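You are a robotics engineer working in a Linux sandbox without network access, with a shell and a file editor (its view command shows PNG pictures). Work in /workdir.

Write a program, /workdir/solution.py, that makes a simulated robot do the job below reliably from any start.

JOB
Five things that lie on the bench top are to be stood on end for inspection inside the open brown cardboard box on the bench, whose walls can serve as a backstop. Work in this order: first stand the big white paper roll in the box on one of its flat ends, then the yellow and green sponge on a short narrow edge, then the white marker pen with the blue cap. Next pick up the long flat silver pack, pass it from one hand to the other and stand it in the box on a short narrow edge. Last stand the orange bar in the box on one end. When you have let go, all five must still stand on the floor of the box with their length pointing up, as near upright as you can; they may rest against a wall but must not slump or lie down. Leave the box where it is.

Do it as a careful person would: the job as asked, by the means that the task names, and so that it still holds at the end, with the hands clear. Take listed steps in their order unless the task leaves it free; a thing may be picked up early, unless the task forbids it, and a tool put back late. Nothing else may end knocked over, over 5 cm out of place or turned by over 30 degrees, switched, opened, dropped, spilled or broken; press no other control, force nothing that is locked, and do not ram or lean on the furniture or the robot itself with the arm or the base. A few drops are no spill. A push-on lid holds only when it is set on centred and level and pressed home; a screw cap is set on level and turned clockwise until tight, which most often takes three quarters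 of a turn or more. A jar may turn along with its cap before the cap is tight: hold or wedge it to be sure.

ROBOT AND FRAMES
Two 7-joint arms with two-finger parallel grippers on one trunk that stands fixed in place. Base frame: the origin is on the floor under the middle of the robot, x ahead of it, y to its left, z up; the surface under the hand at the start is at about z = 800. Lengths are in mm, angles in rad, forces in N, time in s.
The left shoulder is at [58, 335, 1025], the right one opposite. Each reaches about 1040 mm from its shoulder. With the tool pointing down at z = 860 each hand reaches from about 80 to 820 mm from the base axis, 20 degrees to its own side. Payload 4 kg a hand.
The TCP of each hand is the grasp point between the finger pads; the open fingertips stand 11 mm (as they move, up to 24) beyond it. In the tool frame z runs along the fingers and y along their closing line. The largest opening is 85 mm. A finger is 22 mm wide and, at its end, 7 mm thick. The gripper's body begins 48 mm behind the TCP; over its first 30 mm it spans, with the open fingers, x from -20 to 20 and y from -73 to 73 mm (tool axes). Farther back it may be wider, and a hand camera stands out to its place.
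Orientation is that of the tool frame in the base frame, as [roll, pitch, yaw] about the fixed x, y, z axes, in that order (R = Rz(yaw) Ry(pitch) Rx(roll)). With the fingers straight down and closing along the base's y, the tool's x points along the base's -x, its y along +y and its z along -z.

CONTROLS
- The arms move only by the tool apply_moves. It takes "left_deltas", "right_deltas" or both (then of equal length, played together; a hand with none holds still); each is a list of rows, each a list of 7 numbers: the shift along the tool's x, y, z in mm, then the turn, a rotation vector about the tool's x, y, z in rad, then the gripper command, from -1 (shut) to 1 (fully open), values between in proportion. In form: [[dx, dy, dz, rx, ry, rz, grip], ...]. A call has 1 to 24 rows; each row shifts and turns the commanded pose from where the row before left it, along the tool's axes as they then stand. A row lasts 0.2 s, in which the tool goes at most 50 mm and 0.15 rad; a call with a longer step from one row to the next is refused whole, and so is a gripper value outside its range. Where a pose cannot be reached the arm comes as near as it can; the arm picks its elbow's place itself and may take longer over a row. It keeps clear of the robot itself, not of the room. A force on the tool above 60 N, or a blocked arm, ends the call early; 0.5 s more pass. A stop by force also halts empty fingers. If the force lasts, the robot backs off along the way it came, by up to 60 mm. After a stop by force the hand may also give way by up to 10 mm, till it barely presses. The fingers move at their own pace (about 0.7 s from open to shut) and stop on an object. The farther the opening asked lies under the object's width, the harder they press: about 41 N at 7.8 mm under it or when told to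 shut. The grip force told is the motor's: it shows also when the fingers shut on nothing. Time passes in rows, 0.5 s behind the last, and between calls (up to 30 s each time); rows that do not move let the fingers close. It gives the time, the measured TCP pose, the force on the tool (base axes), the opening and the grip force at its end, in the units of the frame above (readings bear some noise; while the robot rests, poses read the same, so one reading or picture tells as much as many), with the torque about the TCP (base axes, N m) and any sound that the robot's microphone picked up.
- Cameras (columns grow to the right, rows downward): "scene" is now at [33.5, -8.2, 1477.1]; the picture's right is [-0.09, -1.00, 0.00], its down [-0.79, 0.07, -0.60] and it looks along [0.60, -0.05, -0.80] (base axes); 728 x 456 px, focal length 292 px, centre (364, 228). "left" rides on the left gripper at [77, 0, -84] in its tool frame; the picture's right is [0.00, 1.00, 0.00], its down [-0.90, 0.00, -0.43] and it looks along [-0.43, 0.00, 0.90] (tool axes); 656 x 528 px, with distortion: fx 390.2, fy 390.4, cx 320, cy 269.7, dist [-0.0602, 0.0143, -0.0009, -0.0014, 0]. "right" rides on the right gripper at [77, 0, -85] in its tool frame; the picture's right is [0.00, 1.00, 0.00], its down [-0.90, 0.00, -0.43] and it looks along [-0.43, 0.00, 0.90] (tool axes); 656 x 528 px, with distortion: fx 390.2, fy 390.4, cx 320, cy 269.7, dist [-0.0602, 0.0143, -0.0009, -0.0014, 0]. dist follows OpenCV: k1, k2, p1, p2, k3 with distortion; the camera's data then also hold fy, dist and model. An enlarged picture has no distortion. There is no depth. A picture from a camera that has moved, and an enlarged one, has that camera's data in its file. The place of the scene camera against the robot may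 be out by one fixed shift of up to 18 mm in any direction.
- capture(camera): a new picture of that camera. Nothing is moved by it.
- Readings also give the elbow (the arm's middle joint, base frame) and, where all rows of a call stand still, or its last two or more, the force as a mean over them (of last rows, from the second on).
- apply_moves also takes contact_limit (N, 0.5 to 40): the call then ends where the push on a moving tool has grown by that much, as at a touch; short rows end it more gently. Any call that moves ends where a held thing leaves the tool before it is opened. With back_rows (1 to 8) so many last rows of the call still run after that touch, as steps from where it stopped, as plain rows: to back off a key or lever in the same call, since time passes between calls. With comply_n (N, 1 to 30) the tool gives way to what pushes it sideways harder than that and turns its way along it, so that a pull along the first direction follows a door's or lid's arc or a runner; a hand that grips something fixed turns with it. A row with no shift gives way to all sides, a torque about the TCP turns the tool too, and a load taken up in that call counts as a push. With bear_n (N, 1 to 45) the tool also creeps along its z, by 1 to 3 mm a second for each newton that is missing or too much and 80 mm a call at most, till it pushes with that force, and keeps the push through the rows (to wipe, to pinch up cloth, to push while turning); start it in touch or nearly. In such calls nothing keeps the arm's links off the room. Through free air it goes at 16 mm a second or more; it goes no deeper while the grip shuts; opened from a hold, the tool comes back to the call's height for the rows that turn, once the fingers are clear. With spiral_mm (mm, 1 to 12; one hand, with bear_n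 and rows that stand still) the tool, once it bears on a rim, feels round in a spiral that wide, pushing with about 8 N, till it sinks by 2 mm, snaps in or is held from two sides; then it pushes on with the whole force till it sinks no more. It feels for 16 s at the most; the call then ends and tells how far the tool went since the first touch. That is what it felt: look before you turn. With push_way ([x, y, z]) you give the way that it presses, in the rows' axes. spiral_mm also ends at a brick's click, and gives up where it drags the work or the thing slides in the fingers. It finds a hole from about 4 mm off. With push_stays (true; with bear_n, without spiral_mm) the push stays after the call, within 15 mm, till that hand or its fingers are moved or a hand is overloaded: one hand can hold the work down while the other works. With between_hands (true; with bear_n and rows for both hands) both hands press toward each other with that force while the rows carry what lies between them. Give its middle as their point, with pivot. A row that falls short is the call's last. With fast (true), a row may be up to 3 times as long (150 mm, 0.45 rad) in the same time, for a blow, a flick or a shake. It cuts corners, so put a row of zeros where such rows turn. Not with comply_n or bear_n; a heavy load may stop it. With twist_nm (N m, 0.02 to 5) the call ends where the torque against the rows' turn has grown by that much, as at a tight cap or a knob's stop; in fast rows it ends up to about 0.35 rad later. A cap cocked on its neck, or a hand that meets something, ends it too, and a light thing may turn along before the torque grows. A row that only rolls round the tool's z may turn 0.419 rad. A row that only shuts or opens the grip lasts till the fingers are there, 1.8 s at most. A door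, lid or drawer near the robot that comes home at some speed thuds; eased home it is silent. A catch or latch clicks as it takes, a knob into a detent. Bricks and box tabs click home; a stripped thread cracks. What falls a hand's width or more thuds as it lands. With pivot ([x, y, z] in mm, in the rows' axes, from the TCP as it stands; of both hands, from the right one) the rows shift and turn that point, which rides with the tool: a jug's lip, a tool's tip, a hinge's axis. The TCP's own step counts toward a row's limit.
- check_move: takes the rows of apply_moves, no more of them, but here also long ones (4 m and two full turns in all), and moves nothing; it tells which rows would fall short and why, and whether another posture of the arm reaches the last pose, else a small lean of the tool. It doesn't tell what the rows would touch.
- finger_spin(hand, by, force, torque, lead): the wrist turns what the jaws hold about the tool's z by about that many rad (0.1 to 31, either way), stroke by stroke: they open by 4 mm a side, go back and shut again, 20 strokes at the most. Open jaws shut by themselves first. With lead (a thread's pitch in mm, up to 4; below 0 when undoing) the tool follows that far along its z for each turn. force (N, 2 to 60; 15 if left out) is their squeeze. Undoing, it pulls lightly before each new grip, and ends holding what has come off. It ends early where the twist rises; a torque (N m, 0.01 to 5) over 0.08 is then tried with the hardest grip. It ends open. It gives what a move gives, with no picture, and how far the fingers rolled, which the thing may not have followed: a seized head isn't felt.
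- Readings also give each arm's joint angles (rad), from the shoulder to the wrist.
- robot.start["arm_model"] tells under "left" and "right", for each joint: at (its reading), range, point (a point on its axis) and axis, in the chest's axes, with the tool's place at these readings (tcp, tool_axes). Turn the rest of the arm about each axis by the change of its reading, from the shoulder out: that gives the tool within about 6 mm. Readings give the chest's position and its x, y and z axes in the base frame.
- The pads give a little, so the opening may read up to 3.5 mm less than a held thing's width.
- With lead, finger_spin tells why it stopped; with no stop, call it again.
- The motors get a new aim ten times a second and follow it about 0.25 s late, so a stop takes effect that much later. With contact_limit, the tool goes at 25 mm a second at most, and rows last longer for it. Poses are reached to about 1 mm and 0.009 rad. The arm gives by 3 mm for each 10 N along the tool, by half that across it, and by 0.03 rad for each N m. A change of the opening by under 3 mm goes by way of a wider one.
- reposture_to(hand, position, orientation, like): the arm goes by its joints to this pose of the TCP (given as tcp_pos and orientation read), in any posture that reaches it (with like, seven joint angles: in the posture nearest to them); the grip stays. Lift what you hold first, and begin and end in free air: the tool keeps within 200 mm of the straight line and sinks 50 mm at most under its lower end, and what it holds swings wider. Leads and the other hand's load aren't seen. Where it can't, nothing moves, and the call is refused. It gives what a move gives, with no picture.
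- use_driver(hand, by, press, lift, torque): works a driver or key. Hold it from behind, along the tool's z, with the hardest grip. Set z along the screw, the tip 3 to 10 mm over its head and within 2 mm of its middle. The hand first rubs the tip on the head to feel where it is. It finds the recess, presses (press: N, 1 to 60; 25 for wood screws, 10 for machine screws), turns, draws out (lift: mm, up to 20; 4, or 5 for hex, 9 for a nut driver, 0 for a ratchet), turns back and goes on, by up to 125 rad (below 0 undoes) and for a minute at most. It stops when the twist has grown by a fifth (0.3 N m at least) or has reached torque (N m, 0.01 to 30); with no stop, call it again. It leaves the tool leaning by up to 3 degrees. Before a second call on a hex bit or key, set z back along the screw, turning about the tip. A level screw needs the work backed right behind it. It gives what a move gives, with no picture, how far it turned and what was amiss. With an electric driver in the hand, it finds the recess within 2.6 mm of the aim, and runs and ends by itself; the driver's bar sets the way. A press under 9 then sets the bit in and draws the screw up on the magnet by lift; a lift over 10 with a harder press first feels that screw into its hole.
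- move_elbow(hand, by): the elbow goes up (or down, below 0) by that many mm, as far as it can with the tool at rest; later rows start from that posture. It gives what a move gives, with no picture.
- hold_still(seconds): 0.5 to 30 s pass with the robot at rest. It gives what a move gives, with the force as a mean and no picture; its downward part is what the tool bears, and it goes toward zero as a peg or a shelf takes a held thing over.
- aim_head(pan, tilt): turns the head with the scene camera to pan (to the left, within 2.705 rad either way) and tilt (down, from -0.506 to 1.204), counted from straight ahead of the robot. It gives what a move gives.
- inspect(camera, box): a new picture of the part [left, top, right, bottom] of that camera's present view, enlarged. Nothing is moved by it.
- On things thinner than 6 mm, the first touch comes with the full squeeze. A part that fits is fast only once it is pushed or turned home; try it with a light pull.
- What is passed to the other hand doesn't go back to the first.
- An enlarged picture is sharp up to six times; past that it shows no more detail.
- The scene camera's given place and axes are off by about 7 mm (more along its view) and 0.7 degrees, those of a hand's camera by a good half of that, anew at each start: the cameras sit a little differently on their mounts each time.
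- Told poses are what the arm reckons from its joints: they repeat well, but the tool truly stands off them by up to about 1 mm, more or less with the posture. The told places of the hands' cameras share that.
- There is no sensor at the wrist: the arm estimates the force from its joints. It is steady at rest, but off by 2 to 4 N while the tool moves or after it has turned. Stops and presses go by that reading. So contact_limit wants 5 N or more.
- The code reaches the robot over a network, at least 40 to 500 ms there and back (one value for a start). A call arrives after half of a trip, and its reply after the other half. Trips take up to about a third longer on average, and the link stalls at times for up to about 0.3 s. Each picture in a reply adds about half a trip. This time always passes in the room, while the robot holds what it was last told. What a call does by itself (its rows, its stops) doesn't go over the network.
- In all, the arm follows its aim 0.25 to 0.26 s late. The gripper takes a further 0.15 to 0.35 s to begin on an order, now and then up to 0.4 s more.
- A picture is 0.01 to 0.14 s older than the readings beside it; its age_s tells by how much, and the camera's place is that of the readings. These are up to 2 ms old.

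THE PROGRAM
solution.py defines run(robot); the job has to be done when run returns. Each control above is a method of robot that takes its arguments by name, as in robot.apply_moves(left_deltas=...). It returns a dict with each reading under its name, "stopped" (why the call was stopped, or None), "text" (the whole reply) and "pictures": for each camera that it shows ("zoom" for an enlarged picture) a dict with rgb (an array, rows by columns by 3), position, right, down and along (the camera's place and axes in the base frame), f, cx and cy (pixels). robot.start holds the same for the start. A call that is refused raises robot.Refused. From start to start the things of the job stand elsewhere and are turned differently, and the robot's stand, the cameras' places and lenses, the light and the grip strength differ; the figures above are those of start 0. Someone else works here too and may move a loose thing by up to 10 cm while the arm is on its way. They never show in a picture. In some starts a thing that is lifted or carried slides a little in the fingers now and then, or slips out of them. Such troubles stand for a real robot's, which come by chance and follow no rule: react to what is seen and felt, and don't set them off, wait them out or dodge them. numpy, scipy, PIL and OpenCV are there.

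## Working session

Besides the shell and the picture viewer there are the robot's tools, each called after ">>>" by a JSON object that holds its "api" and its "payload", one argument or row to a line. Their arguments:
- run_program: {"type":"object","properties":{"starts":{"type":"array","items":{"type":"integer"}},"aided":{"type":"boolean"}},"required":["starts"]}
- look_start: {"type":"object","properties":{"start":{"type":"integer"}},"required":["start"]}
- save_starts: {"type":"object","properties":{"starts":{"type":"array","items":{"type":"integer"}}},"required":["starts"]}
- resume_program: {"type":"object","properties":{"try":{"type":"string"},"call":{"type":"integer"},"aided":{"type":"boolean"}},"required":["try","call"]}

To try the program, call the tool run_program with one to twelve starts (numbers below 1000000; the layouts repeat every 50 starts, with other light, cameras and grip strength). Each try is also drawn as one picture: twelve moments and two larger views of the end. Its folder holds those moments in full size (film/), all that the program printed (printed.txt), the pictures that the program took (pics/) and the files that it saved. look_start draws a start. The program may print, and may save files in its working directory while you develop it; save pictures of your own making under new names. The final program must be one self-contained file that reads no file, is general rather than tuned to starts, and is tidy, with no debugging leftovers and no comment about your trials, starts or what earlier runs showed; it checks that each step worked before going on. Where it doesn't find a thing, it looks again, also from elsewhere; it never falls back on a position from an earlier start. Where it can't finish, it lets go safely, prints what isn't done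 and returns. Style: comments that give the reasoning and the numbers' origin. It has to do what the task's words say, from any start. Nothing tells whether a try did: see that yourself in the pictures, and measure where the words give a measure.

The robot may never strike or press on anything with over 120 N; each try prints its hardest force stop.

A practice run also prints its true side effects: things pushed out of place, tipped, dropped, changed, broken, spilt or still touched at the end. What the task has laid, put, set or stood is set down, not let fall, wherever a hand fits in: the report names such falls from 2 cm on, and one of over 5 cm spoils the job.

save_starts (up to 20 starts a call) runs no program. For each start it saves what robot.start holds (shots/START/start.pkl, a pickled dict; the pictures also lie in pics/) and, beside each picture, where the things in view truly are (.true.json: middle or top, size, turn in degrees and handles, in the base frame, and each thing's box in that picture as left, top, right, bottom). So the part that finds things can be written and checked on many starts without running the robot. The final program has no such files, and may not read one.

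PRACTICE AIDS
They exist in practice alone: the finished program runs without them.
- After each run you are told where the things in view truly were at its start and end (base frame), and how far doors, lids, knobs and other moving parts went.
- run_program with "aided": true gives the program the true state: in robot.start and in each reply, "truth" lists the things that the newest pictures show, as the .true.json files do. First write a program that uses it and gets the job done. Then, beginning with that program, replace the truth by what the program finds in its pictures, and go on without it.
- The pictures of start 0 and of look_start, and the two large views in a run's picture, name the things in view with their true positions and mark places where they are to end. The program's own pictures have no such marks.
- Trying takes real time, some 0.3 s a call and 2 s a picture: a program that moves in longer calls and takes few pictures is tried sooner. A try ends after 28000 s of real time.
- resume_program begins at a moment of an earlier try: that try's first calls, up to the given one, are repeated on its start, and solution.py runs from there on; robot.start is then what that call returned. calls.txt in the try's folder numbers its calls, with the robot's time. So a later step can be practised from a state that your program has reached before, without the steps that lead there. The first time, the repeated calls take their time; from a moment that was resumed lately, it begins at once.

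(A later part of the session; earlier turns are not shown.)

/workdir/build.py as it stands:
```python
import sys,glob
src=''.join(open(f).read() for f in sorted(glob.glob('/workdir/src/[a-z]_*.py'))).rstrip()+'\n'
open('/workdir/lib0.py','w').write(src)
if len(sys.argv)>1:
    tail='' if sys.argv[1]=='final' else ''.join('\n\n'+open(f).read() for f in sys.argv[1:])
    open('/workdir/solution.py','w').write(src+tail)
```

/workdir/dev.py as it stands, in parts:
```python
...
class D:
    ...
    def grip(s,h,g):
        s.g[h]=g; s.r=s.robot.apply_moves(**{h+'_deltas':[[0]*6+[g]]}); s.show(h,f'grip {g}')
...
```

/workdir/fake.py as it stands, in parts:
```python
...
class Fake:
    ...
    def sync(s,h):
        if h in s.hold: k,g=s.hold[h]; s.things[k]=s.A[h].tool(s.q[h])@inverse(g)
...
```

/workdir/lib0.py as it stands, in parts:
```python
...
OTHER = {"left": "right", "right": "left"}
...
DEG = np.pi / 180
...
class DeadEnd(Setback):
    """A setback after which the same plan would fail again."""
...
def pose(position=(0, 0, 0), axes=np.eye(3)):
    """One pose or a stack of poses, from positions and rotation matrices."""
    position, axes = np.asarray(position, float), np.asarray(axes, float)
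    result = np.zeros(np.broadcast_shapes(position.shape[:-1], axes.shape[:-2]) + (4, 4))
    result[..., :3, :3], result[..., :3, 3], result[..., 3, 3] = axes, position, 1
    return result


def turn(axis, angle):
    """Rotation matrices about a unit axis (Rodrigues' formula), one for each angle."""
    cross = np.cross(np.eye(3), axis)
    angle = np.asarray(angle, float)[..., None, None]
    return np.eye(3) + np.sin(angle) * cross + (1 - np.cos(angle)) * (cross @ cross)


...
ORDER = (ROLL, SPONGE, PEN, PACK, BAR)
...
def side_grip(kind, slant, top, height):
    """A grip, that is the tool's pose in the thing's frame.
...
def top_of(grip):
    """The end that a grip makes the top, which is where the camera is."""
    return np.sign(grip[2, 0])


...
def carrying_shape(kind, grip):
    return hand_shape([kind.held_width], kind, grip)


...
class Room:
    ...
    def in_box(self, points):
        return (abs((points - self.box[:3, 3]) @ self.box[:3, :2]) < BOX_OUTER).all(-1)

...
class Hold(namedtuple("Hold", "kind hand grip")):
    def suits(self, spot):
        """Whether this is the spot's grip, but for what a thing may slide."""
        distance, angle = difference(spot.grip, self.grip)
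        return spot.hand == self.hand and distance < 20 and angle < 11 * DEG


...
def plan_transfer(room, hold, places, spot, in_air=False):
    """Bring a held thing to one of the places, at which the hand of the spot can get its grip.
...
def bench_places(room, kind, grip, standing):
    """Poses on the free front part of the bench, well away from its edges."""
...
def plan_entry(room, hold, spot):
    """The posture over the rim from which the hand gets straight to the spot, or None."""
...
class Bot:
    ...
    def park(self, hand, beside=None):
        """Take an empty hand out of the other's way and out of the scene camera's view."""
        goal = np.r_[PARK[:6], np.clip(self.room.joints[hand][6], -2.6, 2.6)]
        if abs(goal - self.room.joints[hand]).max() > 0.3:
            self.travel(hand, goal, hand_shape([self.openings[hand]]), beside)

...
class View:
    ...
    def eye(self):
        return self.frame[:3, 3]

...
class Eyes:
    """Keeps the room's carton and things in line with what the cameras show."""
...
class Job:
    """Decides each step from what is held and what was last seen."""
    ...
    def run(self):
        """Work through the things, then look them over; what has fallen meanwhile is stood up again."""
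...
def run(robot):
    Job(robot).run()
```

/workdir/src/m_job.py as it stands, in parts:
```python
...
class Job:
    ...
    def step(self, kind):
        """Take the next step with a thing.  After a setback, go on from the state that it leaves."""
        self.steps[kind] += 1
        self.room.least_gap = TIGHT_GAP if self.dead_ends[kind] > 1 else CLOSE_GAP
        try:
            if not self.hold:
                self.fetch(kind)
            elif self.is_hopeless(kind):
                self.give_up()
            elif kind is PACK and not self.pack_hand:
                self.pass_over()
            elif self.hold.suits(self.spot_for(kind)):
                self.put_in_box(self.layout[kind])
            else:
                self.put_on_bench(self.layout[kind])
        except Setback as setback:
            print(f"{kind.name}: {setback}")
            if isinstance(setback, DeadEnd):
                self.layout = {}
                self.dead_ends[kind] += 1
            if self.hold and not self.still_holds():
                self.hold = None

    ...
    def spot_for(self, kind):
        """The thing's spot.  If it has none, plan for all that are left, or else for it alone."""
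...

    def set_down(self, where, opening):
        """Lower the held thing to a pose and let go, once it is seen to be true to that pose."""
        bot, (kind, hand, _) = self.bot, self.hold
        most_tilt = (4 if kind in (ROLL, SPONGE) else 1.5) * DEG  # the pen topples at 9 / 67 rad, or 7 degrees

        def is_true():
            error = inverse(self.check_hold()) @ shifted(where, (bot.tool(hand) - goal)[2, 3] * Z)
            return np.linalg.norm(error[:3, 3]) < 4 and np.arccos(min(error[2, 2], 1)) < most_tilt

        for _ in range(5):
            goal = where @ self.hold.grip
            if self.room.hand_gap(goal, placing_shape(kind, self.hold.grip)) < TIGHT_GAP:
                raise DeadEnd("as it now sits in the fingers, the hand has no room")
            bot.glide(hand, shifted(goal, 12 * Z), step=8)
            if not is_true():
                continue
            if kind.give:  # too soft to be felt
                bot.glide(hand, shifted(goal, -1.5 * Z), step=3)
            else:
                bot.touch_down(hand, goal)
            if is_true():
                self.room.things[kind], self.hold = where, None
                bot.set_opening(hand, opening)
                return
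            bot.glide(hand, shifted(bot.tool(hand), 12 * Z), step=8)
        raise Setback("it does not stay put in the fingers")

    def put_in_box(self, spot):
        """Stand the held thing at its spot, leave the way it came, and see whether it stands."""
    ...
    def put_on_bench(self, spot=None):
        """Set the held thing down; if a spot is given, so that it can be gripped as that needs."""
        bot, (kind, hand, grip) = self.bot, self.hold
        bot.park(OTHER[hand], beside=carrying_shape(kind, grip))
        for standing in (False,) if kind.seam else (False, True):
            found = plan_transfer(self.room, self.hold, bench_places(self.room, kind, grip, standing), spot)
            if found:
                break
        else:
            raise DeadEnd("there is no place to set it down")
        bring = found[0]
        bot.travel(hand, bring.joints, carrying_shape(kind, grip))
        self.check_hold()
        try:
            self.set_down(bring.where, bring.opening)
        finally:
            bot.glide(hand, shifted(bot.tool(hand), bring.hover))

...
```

```bash
cd /workdir && nproc && free -g | head -2 && cat src/f_bot.py src/i_eyes.py; cat t3.py | head -40
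```

```text
2
               total        used        free      shared  buff/cache   available
Mem:               3           0           3           0           0           3
# ------------------------------------------------------------------------------------------
# Driving the robot
# ------------------------------------------------------------------------------------------

class Bot:
    """The robot's controls in terms of poses and openings.  A stopped move raises a Setback."""

    def __init__(self, robot):
        self.robot = robot
        self.room = Room({hand: Arm(robot.start, hand) for hand in HANDS}, {})
        self.note(robot.start)
        self.openings = {hand: self.width(hand) for hand in HANDS}  # as ordered

    def note(self, reply):
        self.reading = reply
        self.room.joints.update({hand: np.array(reply[f"{hand}_joint angles"]) for hand in HANDS})
        return reply["stopped"]

    def tool(self, hand):
        axes = Rotation.from_euler("xyz", self.reading[f"{hand}_orientation"]).as_matrix()
        return pose(self.reading[f"{hand}_tcp_pos"], axes)

    def width(self, hand):
        return self.reading[f"{hand}_width"]

    def grips(self, hand, kind):
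        """Whether the fingers press on something as wide as this thing.  Each pad gives by 2 mm."""
        return abs(self.width(hand) - kind.held_width) < 5 and self.reading[f"{hand}_grasp_force"] > 1.5

    def rows(self, hand, poses):
        steps = inverse(np.array([self.tool(hand), *poses[:-1]])) @ poses
        grip = np.clip(2 * self.openings[hand] / FULL_OPENING - 1, -1, 1)
        return np.c_[steps[:, :3, 3], Rotation.from_matrix(steps[:, :3, :3]).as_rotvec(), np.full(len(steps), grip)]

    def play(self, paths, **options):
        """Run the hands through equally many poses each.  Returns why they stopped, if they did."""
        rows = {f"{hand}_deltas": self.rows(hand, poses) for hand, poses in paths.items()}
        for first in range(0, max(map(len, rows.values())), 24):
            part = {name: deltas[first:first + 24].tolist() for name, deltas in rows.items()}
            try:
                if self.note(self.robot.apply_moves(**part, **options)):
                    return self.reading["stopped"]
            except self.robot.Refused as refusal:
                raise Setback(f"a move was refused: {refusal}") from refusal
        return None

    def glide(self, hand, *goals, step=30, **options):
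        """Move on straight lines, `step` mm to a row."""
        poses = [self.tool(hand)]
        for goal in goals:
            poses.extend(between(poses[-1], goal, step, 0.1))
        if self.play({hand: np.array(poses[1:])}, **options):
            raise Setback(f"the {hand} hand was stopped: {self.reading['stopped']}")

    def together(self, goals):
        """Move both hands at once, each on a straight line to its goal."""
        paths = {hand: between(self.tool(hand), goal, 30, 0.13) for hand, goal in goals.items()}
        count = max(map(len, paths.values()))
        if self.play({hand: path[np.minimum(np.arange(count), len(path) - 1)] for hand, path in paths.items()}):
            raise Setback(f"the hands were stopped: {self.reading['stopped']}")

    def set_opening(self, hand, opening):
        if opening != self.openings[hand]:
            self.openings[hand] = opening
            self.play({hand: self.tool(hand)[None]})

    def travel(self, hand, goal, shape, beside=None):
        """Go to a posture on a way that is clear of everything."""
        # If it can be done, a carried thing stays over the bench, where it is found again should it fall.
        is_carrying = shape.slack.max() == HELD_SLACK
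        path = (route(self.room, hand, goal, shape, beside, over_bench=is_carrying)
                or route(self.room, hand, goal, shape, beside))
        if path is None:
            raise DeadEnd(f"the {hand} arm finds no free way")
        for corner in path:
            if not any(self.advance(hand, corner) for _ in range(20)):
                raise Setback(f"the {hand} arm does not get there")

    def advance(self, hand, goal):
        """Make one leg toward a posture.  Returns whether it was the last.

        Short legs keep the robot on the planned line.  It often refuses those that begin or end
        with a straight wrist; then a shorter one is tried, and last of all plain rows.
        """
        arm, start = self.room.arms[hand], self.room.joints[hand]
        way = max(abs(goal - start).max(), 0.01)
        for share in 1 / np.ceil(way / np.array([0.9, 0.6, 0.3])):
            joints = start + share * (goal - start)
            if share < 1 and abs(joints[5]) < 0.15:
                continue
            tool = arm.tool(joints)
            angles = Rotation.from_matrix(tool[:3, :3]).as_euler("xyz")
            try:
                stopped = self.note(self.robot.reposture_to(hand=hand, position=tool[:3, 3].tolist(),
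                                                            orientation=angles.tolist(), like=joints.tolist()))
                break
            except self.robot.Refused:
                continue
        else:
            stopped = self.glide(hand, *arm.tool(np.linspace(start, joints, 5)[1:]))
        if stopped:
            raise Setback(f"the {hand} arm was stopped: {stopped}")
        return share == 1

    def park(self, hand, beside=None):
        """Take an empty hand out of the other's way and out of the scene camera's view."""
        goal = np.r_[PARK[:6], np.clip(self.room.joints[hand][6], -2.6, 2.6)]
        if abs(goal - self.room.joints[hand]).max() > 0.3:
            self.travel(hand, goal, hand_shape([self.openings[hand]]), beside)

    def touch_down(self, hand, goal):
        """Lower a held thing until it bears, which is expected to be at the goal.

        The force reading wanders, so a touch that comes early counts only if it repeats.
        """
        last = np.inf
        for _ in range(4):
            path = between(self.tool(hand), shifted(goal, -15 * Z), 2, 0.1)
            if not self.play({hand: path}, contact_limit=5):
                raise Setback("it met nothing to stand on")
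            height = self.tool(hand)[2, 3] - goal[2, 3]
            if height < 2.5 or height > last - 1:
                return
            last = height


# ------------------------------------------------------------------------------------------
# Looking
# ------------------------------------------------------------------------------------------

# Blocks of space that the scene camera's enlargements show: left and right bench, and the back.
TILES = np.array([[(240, -30, BENCH_Z), (780, 600, BENCH_Z)], [(240, -560, BENCH_Z), (780, 70, BENCH_Z)],
                  [(600, -420, BENCH_Z), (1050, 330, RIM_Z)]])
HEAD_TILT = 0.83  # has the bench's front edge and the carton's far rim in view
# Scores of fits, that is shares of an outline.  A look-alike can match about half of one.
SEEN, SURE = 0.55, 0.7
SEARCH_ORDER = (SPONGE, BAR, PACK, PEN, ROLL)  # the plainest last, when the others can be ruled out


def around(point, reach):
    return point + np.array([[-reach], [reach]])


def ball_cloud(centres, radii):
    """Points whose hull covers the balls."""
    ways = unit(grid(*[(-1, 0, 1)] * 3))
    return (centres[:, None] + 1.1 * radii[:, None, None] * ways).reshape(-1, 3)


class Eyes:
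    """Keeps the room's carton and things in line with what the cameras show."""

    def __init__(self, bot):
        self.bot, self.room = bot, bot.room
        self.mounts, self.whites = {}, {}
        self.overview = None
        self.imprint = None
        self.missing = set()  # the things that were not seen when last looked for

    def picture(self, camera):
        return View.of(camera, self.bot.robot.capture(camera=camera)["pictures"][camera])

    def enlargement(self, region):
        pixels = self.overview.project(grid(*np.transpose(region)))
        box = np.clip(np.r_[pixels.min(0), pixels.max(0)], 0, self.overview.image.shape[1::-1] * 2)
        reply = self.bot.robot.inspect(camera="scene", box=box.astype(int).tolist())
        return View.of("scene", reply["pictures"]["zoom"])

    def corrected(self, view):
        """A view that was just taken, from the camera's true place, with the robot as it is in the way."""
        blockers = ()
        for hand in HANDS:
            if view.camera == "scene":
                centres, radii = self.room.arm_balls(hand, self.room.joints[hand])
                links = (slice(1, 7), slice(6, 13), slice(12, None))  # upper arm, forearm, hand
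                blockers += tuple(ball_cloud(centres[link], radii[link]) for link in links)
            else:
                blockers += finger_clouds(self.bot.tool(hand), self.bot.width(hand))
        return replace(view, frame=view.frame @ self.mounts[view.camera], white=self.whites[view.camera],
                       blockers=blockers)

    def survey(self):
        """Calibrate the cameras while the hands move out of the way, and find the bench."""
        bot, arms = self.bot, self.room.arms
        views = [View.of(hand, bot.robot.start["pictures"][hand]) for hand in HANDS]
        bot.note(bot.robot.aim_head(pan=0, tilt=HEAD_TILT))
        rolls = {hand: -1.6 * np.sign(self.room.joints[hand][6]) * np.eye(7)[6] for hand in HANDS}
        for _ in range(2):  # two quarter turns of the wrists, through the middle of their range
            bot.together({hand: arms[hand].tool(self.room.joints[hand] + rolls[hand]) for hand in HANDS})
            views += [self.picture(hand) for hand in HANDS]
        bot.together({hand: arms[hand].tool(np.r_[PARK[:6], -2]) for hand in HANDS})
        views += [self.picture(hand) for hand in HANDS]
        self.overview = self.picture("scene")
        views += [self.enlargement(region) for region in TILES]
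        self.mounts = calibrate(views)
        self.whites = {camera: white_of([view for view in views if view.camera == camera]) for camera in self.mounts}
        self.room.corner = bench_top([self.corrected(view) for view in views[-3:-1]])
        self.check_carton()

    def check_carton(self, tolerance=0.0):
        """Measure the carton's pose.  Returns whether it is off the known one by more than the tolerance."""
        known = self.room.box
        for view in (self.enlargement(region) for region in (TILES[2], around(TILES[2].mean(0), 450))):
            match = Match(self.corrected(view), CARTON, TILES[2].mean(0))
            fit = Fit(0, None) if known is None else match.refine(known, angle=1.5 * DEG)
            if fit.score < SURE:
                places = level_grid(around(TILES[2].mean(0), 450), BENCH_Z, 15)
                moved = best_fit(match.search(np.eye(4), places, True, np.arange(0, 180, 6) * DEG))
                if known is None or moved.score > SURE:  # a poor fit may only mean that an arm is in the way
                    fit = moved
            if fit.score > SEEN:
                break
        else:
            if known is None:
                raise Setback("the carton is not to be seen")
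            return False
        if known is None:
            self.room.box = fit.where
            return True
        where = min(fit.where @ pose(axes=turn(Z, [0, np.pi])), key=lambda where: difference(where, known)[1])
        distance, angle = difference(where, known)
        if distance + angle * BOX_OUTER[0] <= tolerance:
            return False
        for kind in self.room.boxed():
            self.room.things[kind] = where @ inverse(known) @ self.room.things[kind]
        self.room.box = where
        return True

    def fit(self, view, kind, region, in_box, expected=None):
        """The best fit of a thing in a region of the bench or of the carton's floor."""
        room = self.room.copy(without=kind)
        clouds = [carry(room.box, points) for points in WALLS + FLAPS]
        clouds += [carry(where, other.outline()) for other, where in room.things.items()]
        view = replace(view, blockers=(*view.blockers, *clouds))
        places = level_grid(region, FLOOR_Z if in_box else BENCH_Z, 6)
        match = Match(view, MODELS[kind], places.mean((0, 1)), in_box)
        fit = Fit(0, None)
        if expected is not None and room.in_box(expected[:3, 3]) == in_box and view.shows(expected[:3, 3]):
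            score, where = match.refine(expected)
            fit = Fit(score + 0.1, where)  # it is likelier to have stayed than to have moved
        allowed = ((room.in_box(places) == in_box) & (places[..., 0] > room.corner[0] - 10)
                   & (room.furniture_distance(places + 10 * Z) > 0))
        return best_fit([fit, find(match, kind, places, allowed)])

    def seek(self, kinds, sights, enough=SEEN):
        """Look for things in one sight after another, until each has a good enough fit.

        A sight is a view, the region to search in it, and whether that is inside the carton.
        """
        scores = dict.fromkeys(kinds, SEEN)
        known = dict(self.room.things)
        self.missing |= set(kinds)
        for view, *region in sights:
            for kind in [kind for kind in SEARCH_ORDER if kind in kinds and kind in self.missing]:
                fit = self.fit(view, kind, *region, known.get(kind))
                if fit.score > scores[kind]:
                    scores[kind], self.room.things[kind] = fit
                if fit.score > enough:
                    self.missing.remove(kind)
            if self.missing.isdisjoint(kinds):
                return

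    def scene_sights(self):
        for hand in HANDS:
            self.bot.park(hand)
        for region in TILES:
            yield self.corrected(self.enlargement(region)), region, False

    def hand_sights(self, targets, in_box):
        """Sights from a hand that goes to look down on each of the targets in turn."""
        for target in targets:
            for hand in sorted(HANDS, key=lambda hand: np.linalg.norm(self.room.arms[hand].shoulder - target)):
                self.bot.park(OTHER[hand])
                joints = plan_look(self.room, hand, target)
                if joints is not None:
                    self.bot.set_opening(hand, FULL_OPENING)
                    self.bot.travel(hand, joints, hand_shape([FULL_OPENING]))
                    yield self.corrected(self.picture(hand)), around(target, 260), in_box
                    break

    def carton_sights(self):
        corners = [(0, 0), (-100, -70), (100, 70), (-100, 70), (100, -70)]
        return self.hand_sights(carry(self.room.box, np.c_[corners, np.full(5, BOX_WALL)]), True)

    def look_round(self, kind):
        """Look at the carton and at all that is on the bench.  The given thing has to turn up."""
        for hand in HANDS:
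            self.bot.park(hand)
        self.check_carton()
        boxed = self.room.boxed()
        # The carton hides the bench behind it from the scene camera, and most of its own floor.
        behind = [self.room.box[:3, 3] + (100, side * 270, 0) for side in (-1, 1)]
        front = [np.array([self.room.corner[0] + 200, y, BENCH_Z]) for y in (-350, 0, 350)]
        searches = [([other for other in ORDER if other not in boxed], self.scene_sights(), SURE),
                    ({kind, *boxed}, self.carton_sights(), SEEN),
                    ([kind], itertools.chain(self.scene_sights(), self.hand_sights(behind + front, False)), SURE),
                    ([kind], self.scene_sights(), SEEN)]
        for search in searches[kind in boxed:]:
            self.seek(*search)
            if kind not in self.missing:
                return
        raise DeadEnd("it is nowhere to be seen")

    def follow(self, kind, hand, expected):
        """The exact pose of a thing that the hand is about to grip."""
        view, middle = self.corrected(self.picture(hand)), expected[:3, 3]
        fit = self.fit(view, kind, around(middle, 110), self.room.in_box(middle), expected)
        if fit.score < SEEN:
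            raise Setback("it is no longer where it was seen")
        self.room.things[kind] = where = min(symmetries(kind, fit.where),
                                             key=lambda where: difference(where, expected)[1])
        distance, angle = difference(where, expected)
        if distance > 20 or angle > 16 * DEG:
            raise Setback(f"it is {distance:.0f} mm and {angle / DEG:.0f} degrees off where it was seen")
        return where

    def note_grip(self, kind, hand, grip):
        self.imprint = Imprint(self.corrected(self.picture(hand)), kind, self.bot.tool(hand), grip)

    def present_grip(self, hand, grip):
        """The grip as it is now: a carried thing may slide in the fingers."""
        return self.imprint.track(self.corrected(self.picture(hand)), self.bot.tool(hand), grip)

    def check_placed(self, kind, hand):
        """See where a thing has ended up that the hand, now above the carton, has let go in it."""
        here = self.corrected(self.picture(hand)), around(self.room.box[:3, 3], 230), True
        self.seek([kind], itertools.chain([here], self.carton_sights()))
import pickle,sys,time
from lib0 import *
import truth
NAMES={ROLL:'till roll',SPONGE:'sponge',PEN:'marker pen',PACK:'dried fish pack',BAR:'crisp bar'}
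def mkroom(s):
    d=pickle.load(open(f'shots/{s}/start.pkl','rb')); T=truth.load(s); b=truth.boxpose(T)
    arms={h:Arm(d,h) for h in HANDS}
    park=np.array([0,-.45,0,2.1,0,1.49,0])
    room=Room(arms,{h:park for h in HANDS})
    room.box=pose([*b[0],800],turn(Z,b[1]*DEG))
    off=np.array(T['dried fish pack']['centre'][:2])-[470,-150]
    room.corner=np.array([320,490])+off
    for k,n in NAMES.items():
        t=T[n]; y=truth.yawof(t)+(90 if k in(PACK,BAR) else 180); a=turn(Z,y*DEG)@X
        c=np.array(t['centre'],float)

        room.things[k]=pose(c,np.c_[Z,np.cross(a,Z),a])
    return room
if __name__=='__main__':
  for s in map(int,sys.argv[1:]) if len(sys.argv)>1 else range(50):
    room=mkroom(s); t0=time.time(); opts={}; direct={}
    empty=room.copy(); empty.things={}
    later=room.copy()
    for k in ORDER:
        S,C=[],[]
        for h in HANDS:
            for height in {e[1] for e in k.ends}:
                for sl in k.slants:
                    sp,c=reachable_spots(empty,k,h,sl,height,side_grip(k,sl,height))
                    if not sp: continue
                    p=k is PACK or plan_pick(later,h,k,room.things[k],standing_grips(k,room.things[k],sl,height))
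                    direct[k,h,sl,height]=bool(p)
                    S+=sp;C+=[x+(0 if p else 3) for x in c]
        opts[k]=(S,np.array(C)); later=later.copy(without=k)
    t1=time.time(); L=plan_layout(opts)
    print(s,f'{t1-t0:.1f} {time.time()-t1:.1f}',[len(opts[k][0]) for k in ORDER], L and round(L[1],1), L and ' '.join(f"{sp.hand[0]}{sp.slant:.0f}{'' if direct[k,sp.hand,sp.slant,sp.height] else '*'}({sp.stand[0,3]:.0f},{sp.stand[1,3]:.0f}"+(f" s{(np.degrees(np.arctan2(sp.stand[1,1],sp.stand[0,1]))+45.5)%90-45.5:.0f})" if k.seam else ")") for k,sp in L[0].items()),flush=True)
```

```bash
cd /workdir && ls runs/024_start107/pics | head -40; ls shots | tr '\n' ' '
```

```text
000_left.json
000_left.png
000_right.json
000_right.png
000_scene.json
000_scene.png
003_left.json
003_left.png
004_right.json
004_right.png
007_left.json
007_left.png
008_right.json
008_right.png
011_left.json
011_left.png
012_right.json
012_right.png
013_scene.json
013_scene.png
014_zoom.json
014_zoom.png
015_zoom.json
015_zoom.png
016_zoom.json
016_zoom.png
017_zoom.json
017_zoom.png
019_zoom.json
019_zoom.png
020_zoom.json
020_zoom.png
021_zoom.json
021_zoom.png
029_left.json
029_left.png
032_left.json
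032_left.png
036_left.json
036_left.png
0 1 10 11 12 13 14 15 16 17 18 19 2 20 21 22 23 24 25 26 27 28 29 3 30 31 32 33 34 35 36 37 38 39 4 40 41 42 43 44 45 46 47 48 49 5 50 51 52 53 54 55 56 57 58 59 6 7 8 9 
```

```bash
cd /workdir && python3 build.py && cat > mc.py <<'E'
# Monte Carlo of the planner: the kinematic stand-in with other seeds and small errors of the measured poses
import fake,lib0,sys,io,contextlib,time,traceback
from lib0 import *
np.set_printoptions(precision=0,suppress=True)
_t=lib0.Job.take
def t(s,kind,reach,*a,**k):
    fake.LOG.append(f'{kind.name[-4:]}:{reach.hand[0]}{np.arccos(reach.grip[2,2]*-top_of(reach.grip))/DEG:.0f}'); return _t(s,kind,reach,*a,**k)
lib0.Job.take=t
_pl=fake._pl
def pl(o,*a,**k):
    r=_pl(o,*a,**k); fake.LOG.append('L'+'/'.join(f'{sp.hand[0]}{np.arccos(abs(sp.grip[2,2]))/DEG:.0f}' for sp in list(r.values()))); return r
lib0.plan_layout=pl
upto=int(sys.argv[1])
_nk=lib0.Job.next_kind
def nk(s):
    k=_nk(s); return k if k in ORDER[:upto] else None
lib0.Job.next_kind=nk
if upto<5: fake.Eyes.seek=lambda *a: None
for n in map(int,sys.argv[2:]):
    rng=np.random.default_rng(n); lib0.RANDOM=np.random.default_rng(n); np.random.seed(n); f=fake.Fake(n%50); fake.LOG.clear(); out=io.StringIO(); t0=time.time()
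    f.room.corner=f.room.corner+rng.normal(0,4,2)
    f.room.box=pose(np.r_[rng.normal(0,2,2),0])@f.room.box@pose(axes=turn(Z,rng.normal(0,.005)))
    for k,w in list(f.things.items()): f.things[k]=pose(w[:3,3]+np.r_[rng.normal(0,2,2),0],turn(Z,rng.normal(0,.03))@w[:3,:3])
    with contextlib.redirect_stdout(out):
        try: lib0.run(f)
        except Exception: traceback.print_exc(file=out,limit=-3)
    ok=[f.room.in_box(f.things[k][:3,3]) and abs(f.things[k][2,2])>.99 for k in ORDER[:upto]]; lines=[l for l in out.getvalue().splitlines() if 'All five' not in l and 'Not seen' not in l]
    print(n,'OK' if all(ok) else 'FAIL',f'{time.time()-t0:.0f}s',*fake.LOG[:16],'|',' | '.join(f'{l} x{lines.count(l)}' for l in dict.fromkeys(lines)),flush=True)
E
(python3 mc.py 1 7 57 107 157 207 257 > mc_a.txt &  python3 mc.py 1 307 357 407 457 507 557 > mc_b.txt; wait); cat mc_a.txt mc_b.txt
```

```text
7 OK 23s Lr20/r58/r60/r75/r60 roll:l72 stage:roll roll:r20 | 
57 OK 20s Lr20/r58/r60/r60/r60 roll:l72 stage:roll roll:r20 | 
107 OK 21s Lr20/r42/r60/r68/r68 roll:l72 stage:roll roll:r20 | 
157 OK 21s Lr20/r50/r60/r60/r68 roll:l72 stage:roll roll:r20 | 
207 OK 17s Lr20/r58/r60/r75/r60 roll:l72 stage:roll roll:r20 | 
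257 FAIL 56s Lr20/r58/r60/r60/r60 roll:l84 stage:roll Lr20/r58/r60/r75/r60 stage:roll Lr20/r58/r60/r60/r60 stage:roll Lr20/r58/r60/r75/r60 stage:roll Lr20/r58/r60/r60/r60 stage:roll Lr20/r42/r60/r68/r60 stage:roll stage:roll | paper roll: there is no place to set it down x6
307 OK 21s Lr20/r58/r60/r75/r60 roll:l72 stage:roll roll:r20 | 
357 FAIL 78s Lr20/r42/r60/r60/r60 roll:l84 stage:roll Lr20/r58/r60/r75/r60 stage:roll Lr20/r58/r60/r60/r60 stage:roll Lr20/r58/r60/r60/r60 stage:roll Lr20/r58/r60/r60/r60 stage:roll Lr20/r58/r60/r75/r60 stage:roll stage:roll | paper roll: there is no place to set it down x6
407 OK 19s Lr20/r58/r60/r75/r60 roll:l72 stage:roll roll:r20 | 
457 FAIL 52s Lr20/r50/r60/r60/r68 roll:l84 stage:roll Lr20/r58/r60/r68/r60 stage:roll Lr20/r58/r60/r75/r60 stage:roll Lr20/r58/r60/r60/r60 stage:roll Lr20/r58/r60/r75/r60 stage:roll Lr20/r58/r60/r75/r60 stage:roll stage:roll | paper roll: there is no place to set it down x6
507 OK 13s Lr20/r50/r60/r60/r68 roll:l72 stage:roll roll:r20 noup | 
557 OK 15s Lr20/r50/r60/r60/r68 roll:l72 stage:roll roll:r20 | 
```

```bash
cd /workdir && awk '{d=$2-p; if(d>6.5) print $0, "gap", d; p=$2}' runs/024_start103/calls.txt; sed -n 45,100p runs/024_start103/calls.txt | tr '\n' ';'; echo; awk '{d=$2-p; if(d>6.5) print $0, "gap", d; p=$2}' runs/024_start149/calls.txt
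```

```text
19 41.9 s apply_moves gap 8.1
32 74.8 s reposture_to gap 6.8
53 134.8 s inspect gap 8.6
65 171.6 s reposture_to gap 11.5
202 490.6 s reposture_to gap 10.3
45 110.8 s apply_moves;46 112.9 s apply_moves;47 115.1 s apply_moves;48 115.5 s capture;49 121.1 s reposture_to;50 124.3 s reposture_to;51 124.7 s inspect;52 126.2 s inspect;53 134.8 s inspect;54 138.8 s apply_moves;55 142.0 s reposture_to;56 145.3 s reposture_to;57 145.7 s capture;58 149.2 s apply_moves;59 149.6 s capture;60 154.1 s apply_moves;61 156.4 s apply_moves;62 156.8 s capture;63 159.7 s apply_moves;64 160.1 s capture;65 171.6 s reposture_to;66 174.3 s reposture_to;67 178.4 s reposture_to;68 178.8 s capture;69 181.4 s inspect;70 184.8 s apply_moves;71 185.2 s capture;72 189.2 s apply_moves;73 189.6 s capture;74 193.6 s apply_moves;75 194.0 s capture;76 197.9 s apply_moves;77 200.0 s apply_moves;78 202.1 s apply_moves;79 202.5 s capture;80 207.7 s reposture_to;81 211.1 s reposture_to;82 211.6 s inspect;83 213.0 s inspect;84 216.7 s inspect;85 220.6 s apply_moves;86 223.8 s reposture_to;87 227.1 s reposture_to;88 230.3 s reposture_to;89 230.8 s capture;90 234.7 s apply_moves;91 235.1 s capture;92 239.3 s apply_moves;93 241.5 s apply_moves;94 241.9 s capture;95 244.7 s apply_moves;96 245.1 s capture;97 250.9 s reposture_to;98 255.3 s reposture_to;99 255.7 s capture;100 257.9 s inspect;
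25 51.2 s inspect gap 8
26 65.0 s apply_moves gap 13.8
69 179.8 s reposture_to gap 18.3
233 537.6 s reposture_to gap 11.4
```

View /workdir/runs/024_start103/film.png

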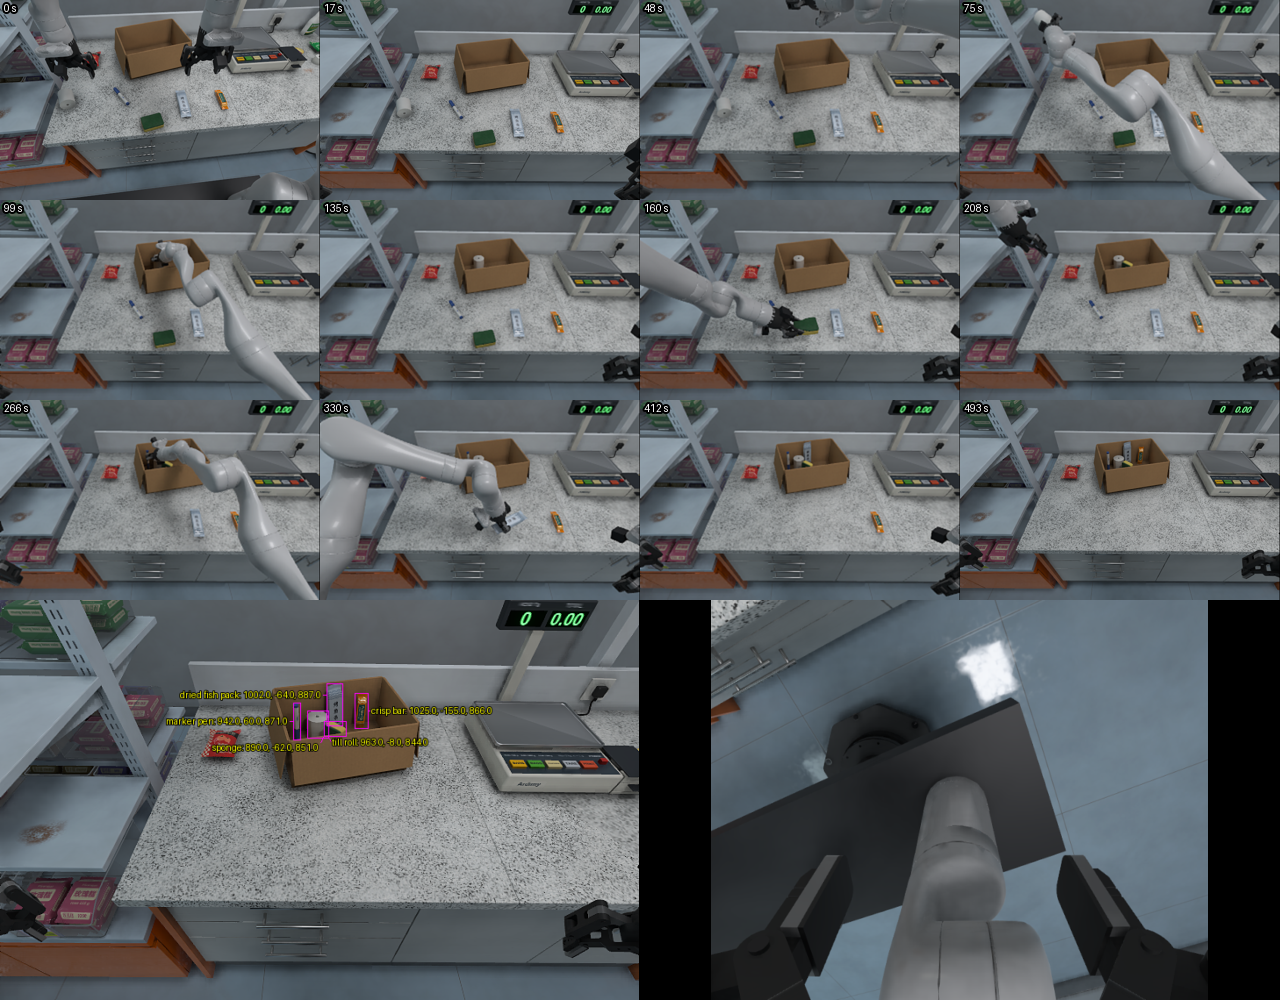

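```bash
cd /workdir && cp -r src src_v1 && python3 - <<'E'
p='src/m_job.py'; s=open(p).read()
s=s.replace('''            elif self.hold.suits(self.spot_for(kind)):
                self.put_in_box(self.layout[kind])
            else:
                self.put_on_bench(self.layout[kind])
''','''            else:
                self.deliver(kind)
''')
s=s.replace('''    def set_down(self, where, opening):
''','''    def deliver(self, kind):
        """Stand the held thing at its spot, or else set it down to be gripped anew.

        A grip that has turned out only a little off is not given up before a new plan has had its say.
        """
        is_new_plan = kind not in self.layout
        spot = self.spot_for(kind)
        if not self.hold.suits(spot) or (is_new_plan and plan_entry(self.room, self.hold, spot) is None):
            self.put_on_bench(spot)
        else:
            self.put_in_box(spot)

    def set_down(self, where, opening):
''')
s=s.replace('''        """Set the held thing down; if a spot is given, so that it can be gripped as that needs."""
        bot, (kind, hand, grip) = self.bot, self.hold
        bot.park(OTHER[hand], beside=carrying_shape(kind, grip))
        for standing in (False,) if kind.seam else (False, True):
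            found = plan_transfer(self.room, self.hold, bench_places(self.room, kind, grip, standing), spot)
            if found:
                break
        else:
            raise DeadEnd("there is no place to set it down")
''','''        """Set the held thing down; if a spot is given, so that it can be gripped as that needs.

        Where one change of grip cannot do that, it is laid out for a slanting grip, and the plan is made anew.
        """
        bot, (kind, hand, grip) = self.bot, self.hold
        bot.park(OTHER[hand], beside=carrying_shape(kind, grip))
        aims = [spot, spot._replace(grip=side_grip(kind, 60, *kind.ends[0]))] if spot else [None]
        for aim, standing in itertools.product(aims, (False,) if kind.seam else (False, True)):
            found = plan_transfer(self.room, self.hold, bench_places(self.room, kind, grip, standing), aim)
            if found:
                break
        else:
            raise DeadEnd("there is no place to set it down")
        if aim is not spot:
            self.layout = {}
''')
open(p,'w').write(s)
p='mc.py'; s=open(p).read()
s=s.replace("upto=int(sys.argv[1])","""G={}
def pg(s,hand,grip):
    rng=G['rng']; k,g=s.f.hold[hand]; D=np.eye(4)
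    if G.get('fresh'): D=pose(rng.normal(0,1.2,3)*[1,0,1],turn(Y,rng.normal(0,.012))); G['fresh']=False
    elif rng.random()<.03: D=pose(rng.normal(0,3,3)*[1,0,1],turn(Y,rng.uniform(-.22,.22))); fake.LOG.append('SLID')
    s.f.hold[hand]=(k,g@D); s.f.sync(hand); return grip@D
fake.Eyes.present_grip=pg
fake.Eyes.note_grip=lambda s,*a: G.update(fresh=True)
upto=int(sys.argv[1])""")
s=s.replace("rng=np.random.default_rng(n);","G['rng']=rng=np.random.default_rng(n);").replace("LOG[:16]","LOG[:22]")
open(p,'w').write(s)
E
python3 build.py && (python3 mc.py 1 257 357 657 707 > mc_a.txt &  python3 mc.py 1 457 757 807 857 > mc_b.txt; wait); cat mc_a.txt mc_b.txt
```

```text
257 OK 22s Lr20/r58/r60/r60/r60 roll:l84 stage:roll Lr58/r50/r60/r60/r60 roll:r58 | 
357 OK 21s Lr20/r42/r60/r60/r60 roll:l84 stage:roll Lr50/r42/r60/r60/r60 roll:r50 | 
657 OK 33s Lr20/r58/r60/r68/r60 roll:l84 stage:roll Lr20/r58/r68/r60/r60 roll:r60 stage:roll roll:r20 | 
707 OK 14s Lr20/r58/r60/r75/r60 roll:l72 stage:roll SLID roll:r20 | 
457 OK 30s Lr20/r50/r60/r60/r68 roll:l84 stage:roll SLID Lr20/r58/r68/r60/r60 roll:l72 stage:roll roll:r20 | 
757 OK 17s Lr20/r58/r60/r60/r60 roll:l72 stage:roll roll:r20 | 
807 OK 27s Lr20/r58/r60/r75/r60 roll:l72 stage:roll roll:r20 noup SLID Lr12/r42/r68/r68/r68 | paper roll: its spot in the carton is out of reach x1
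857 OK 15s Lr20/r58/r60/r75/r60 roll:l72 noup stage:roll roll:r20 SLID SLID | 
```

```bash
cd /workdir && python3 build.py && python3 build.py final && awk 'length>120' solution.py | head; grep -n "def deliver" solution.py; (nohup python3 mc.py 5 $(seq 1000 1099) > mc_c.txt 2>&1 &) ; sleep 1; echo started
```

```text
1999:    def deliver(self, kind):
started
```

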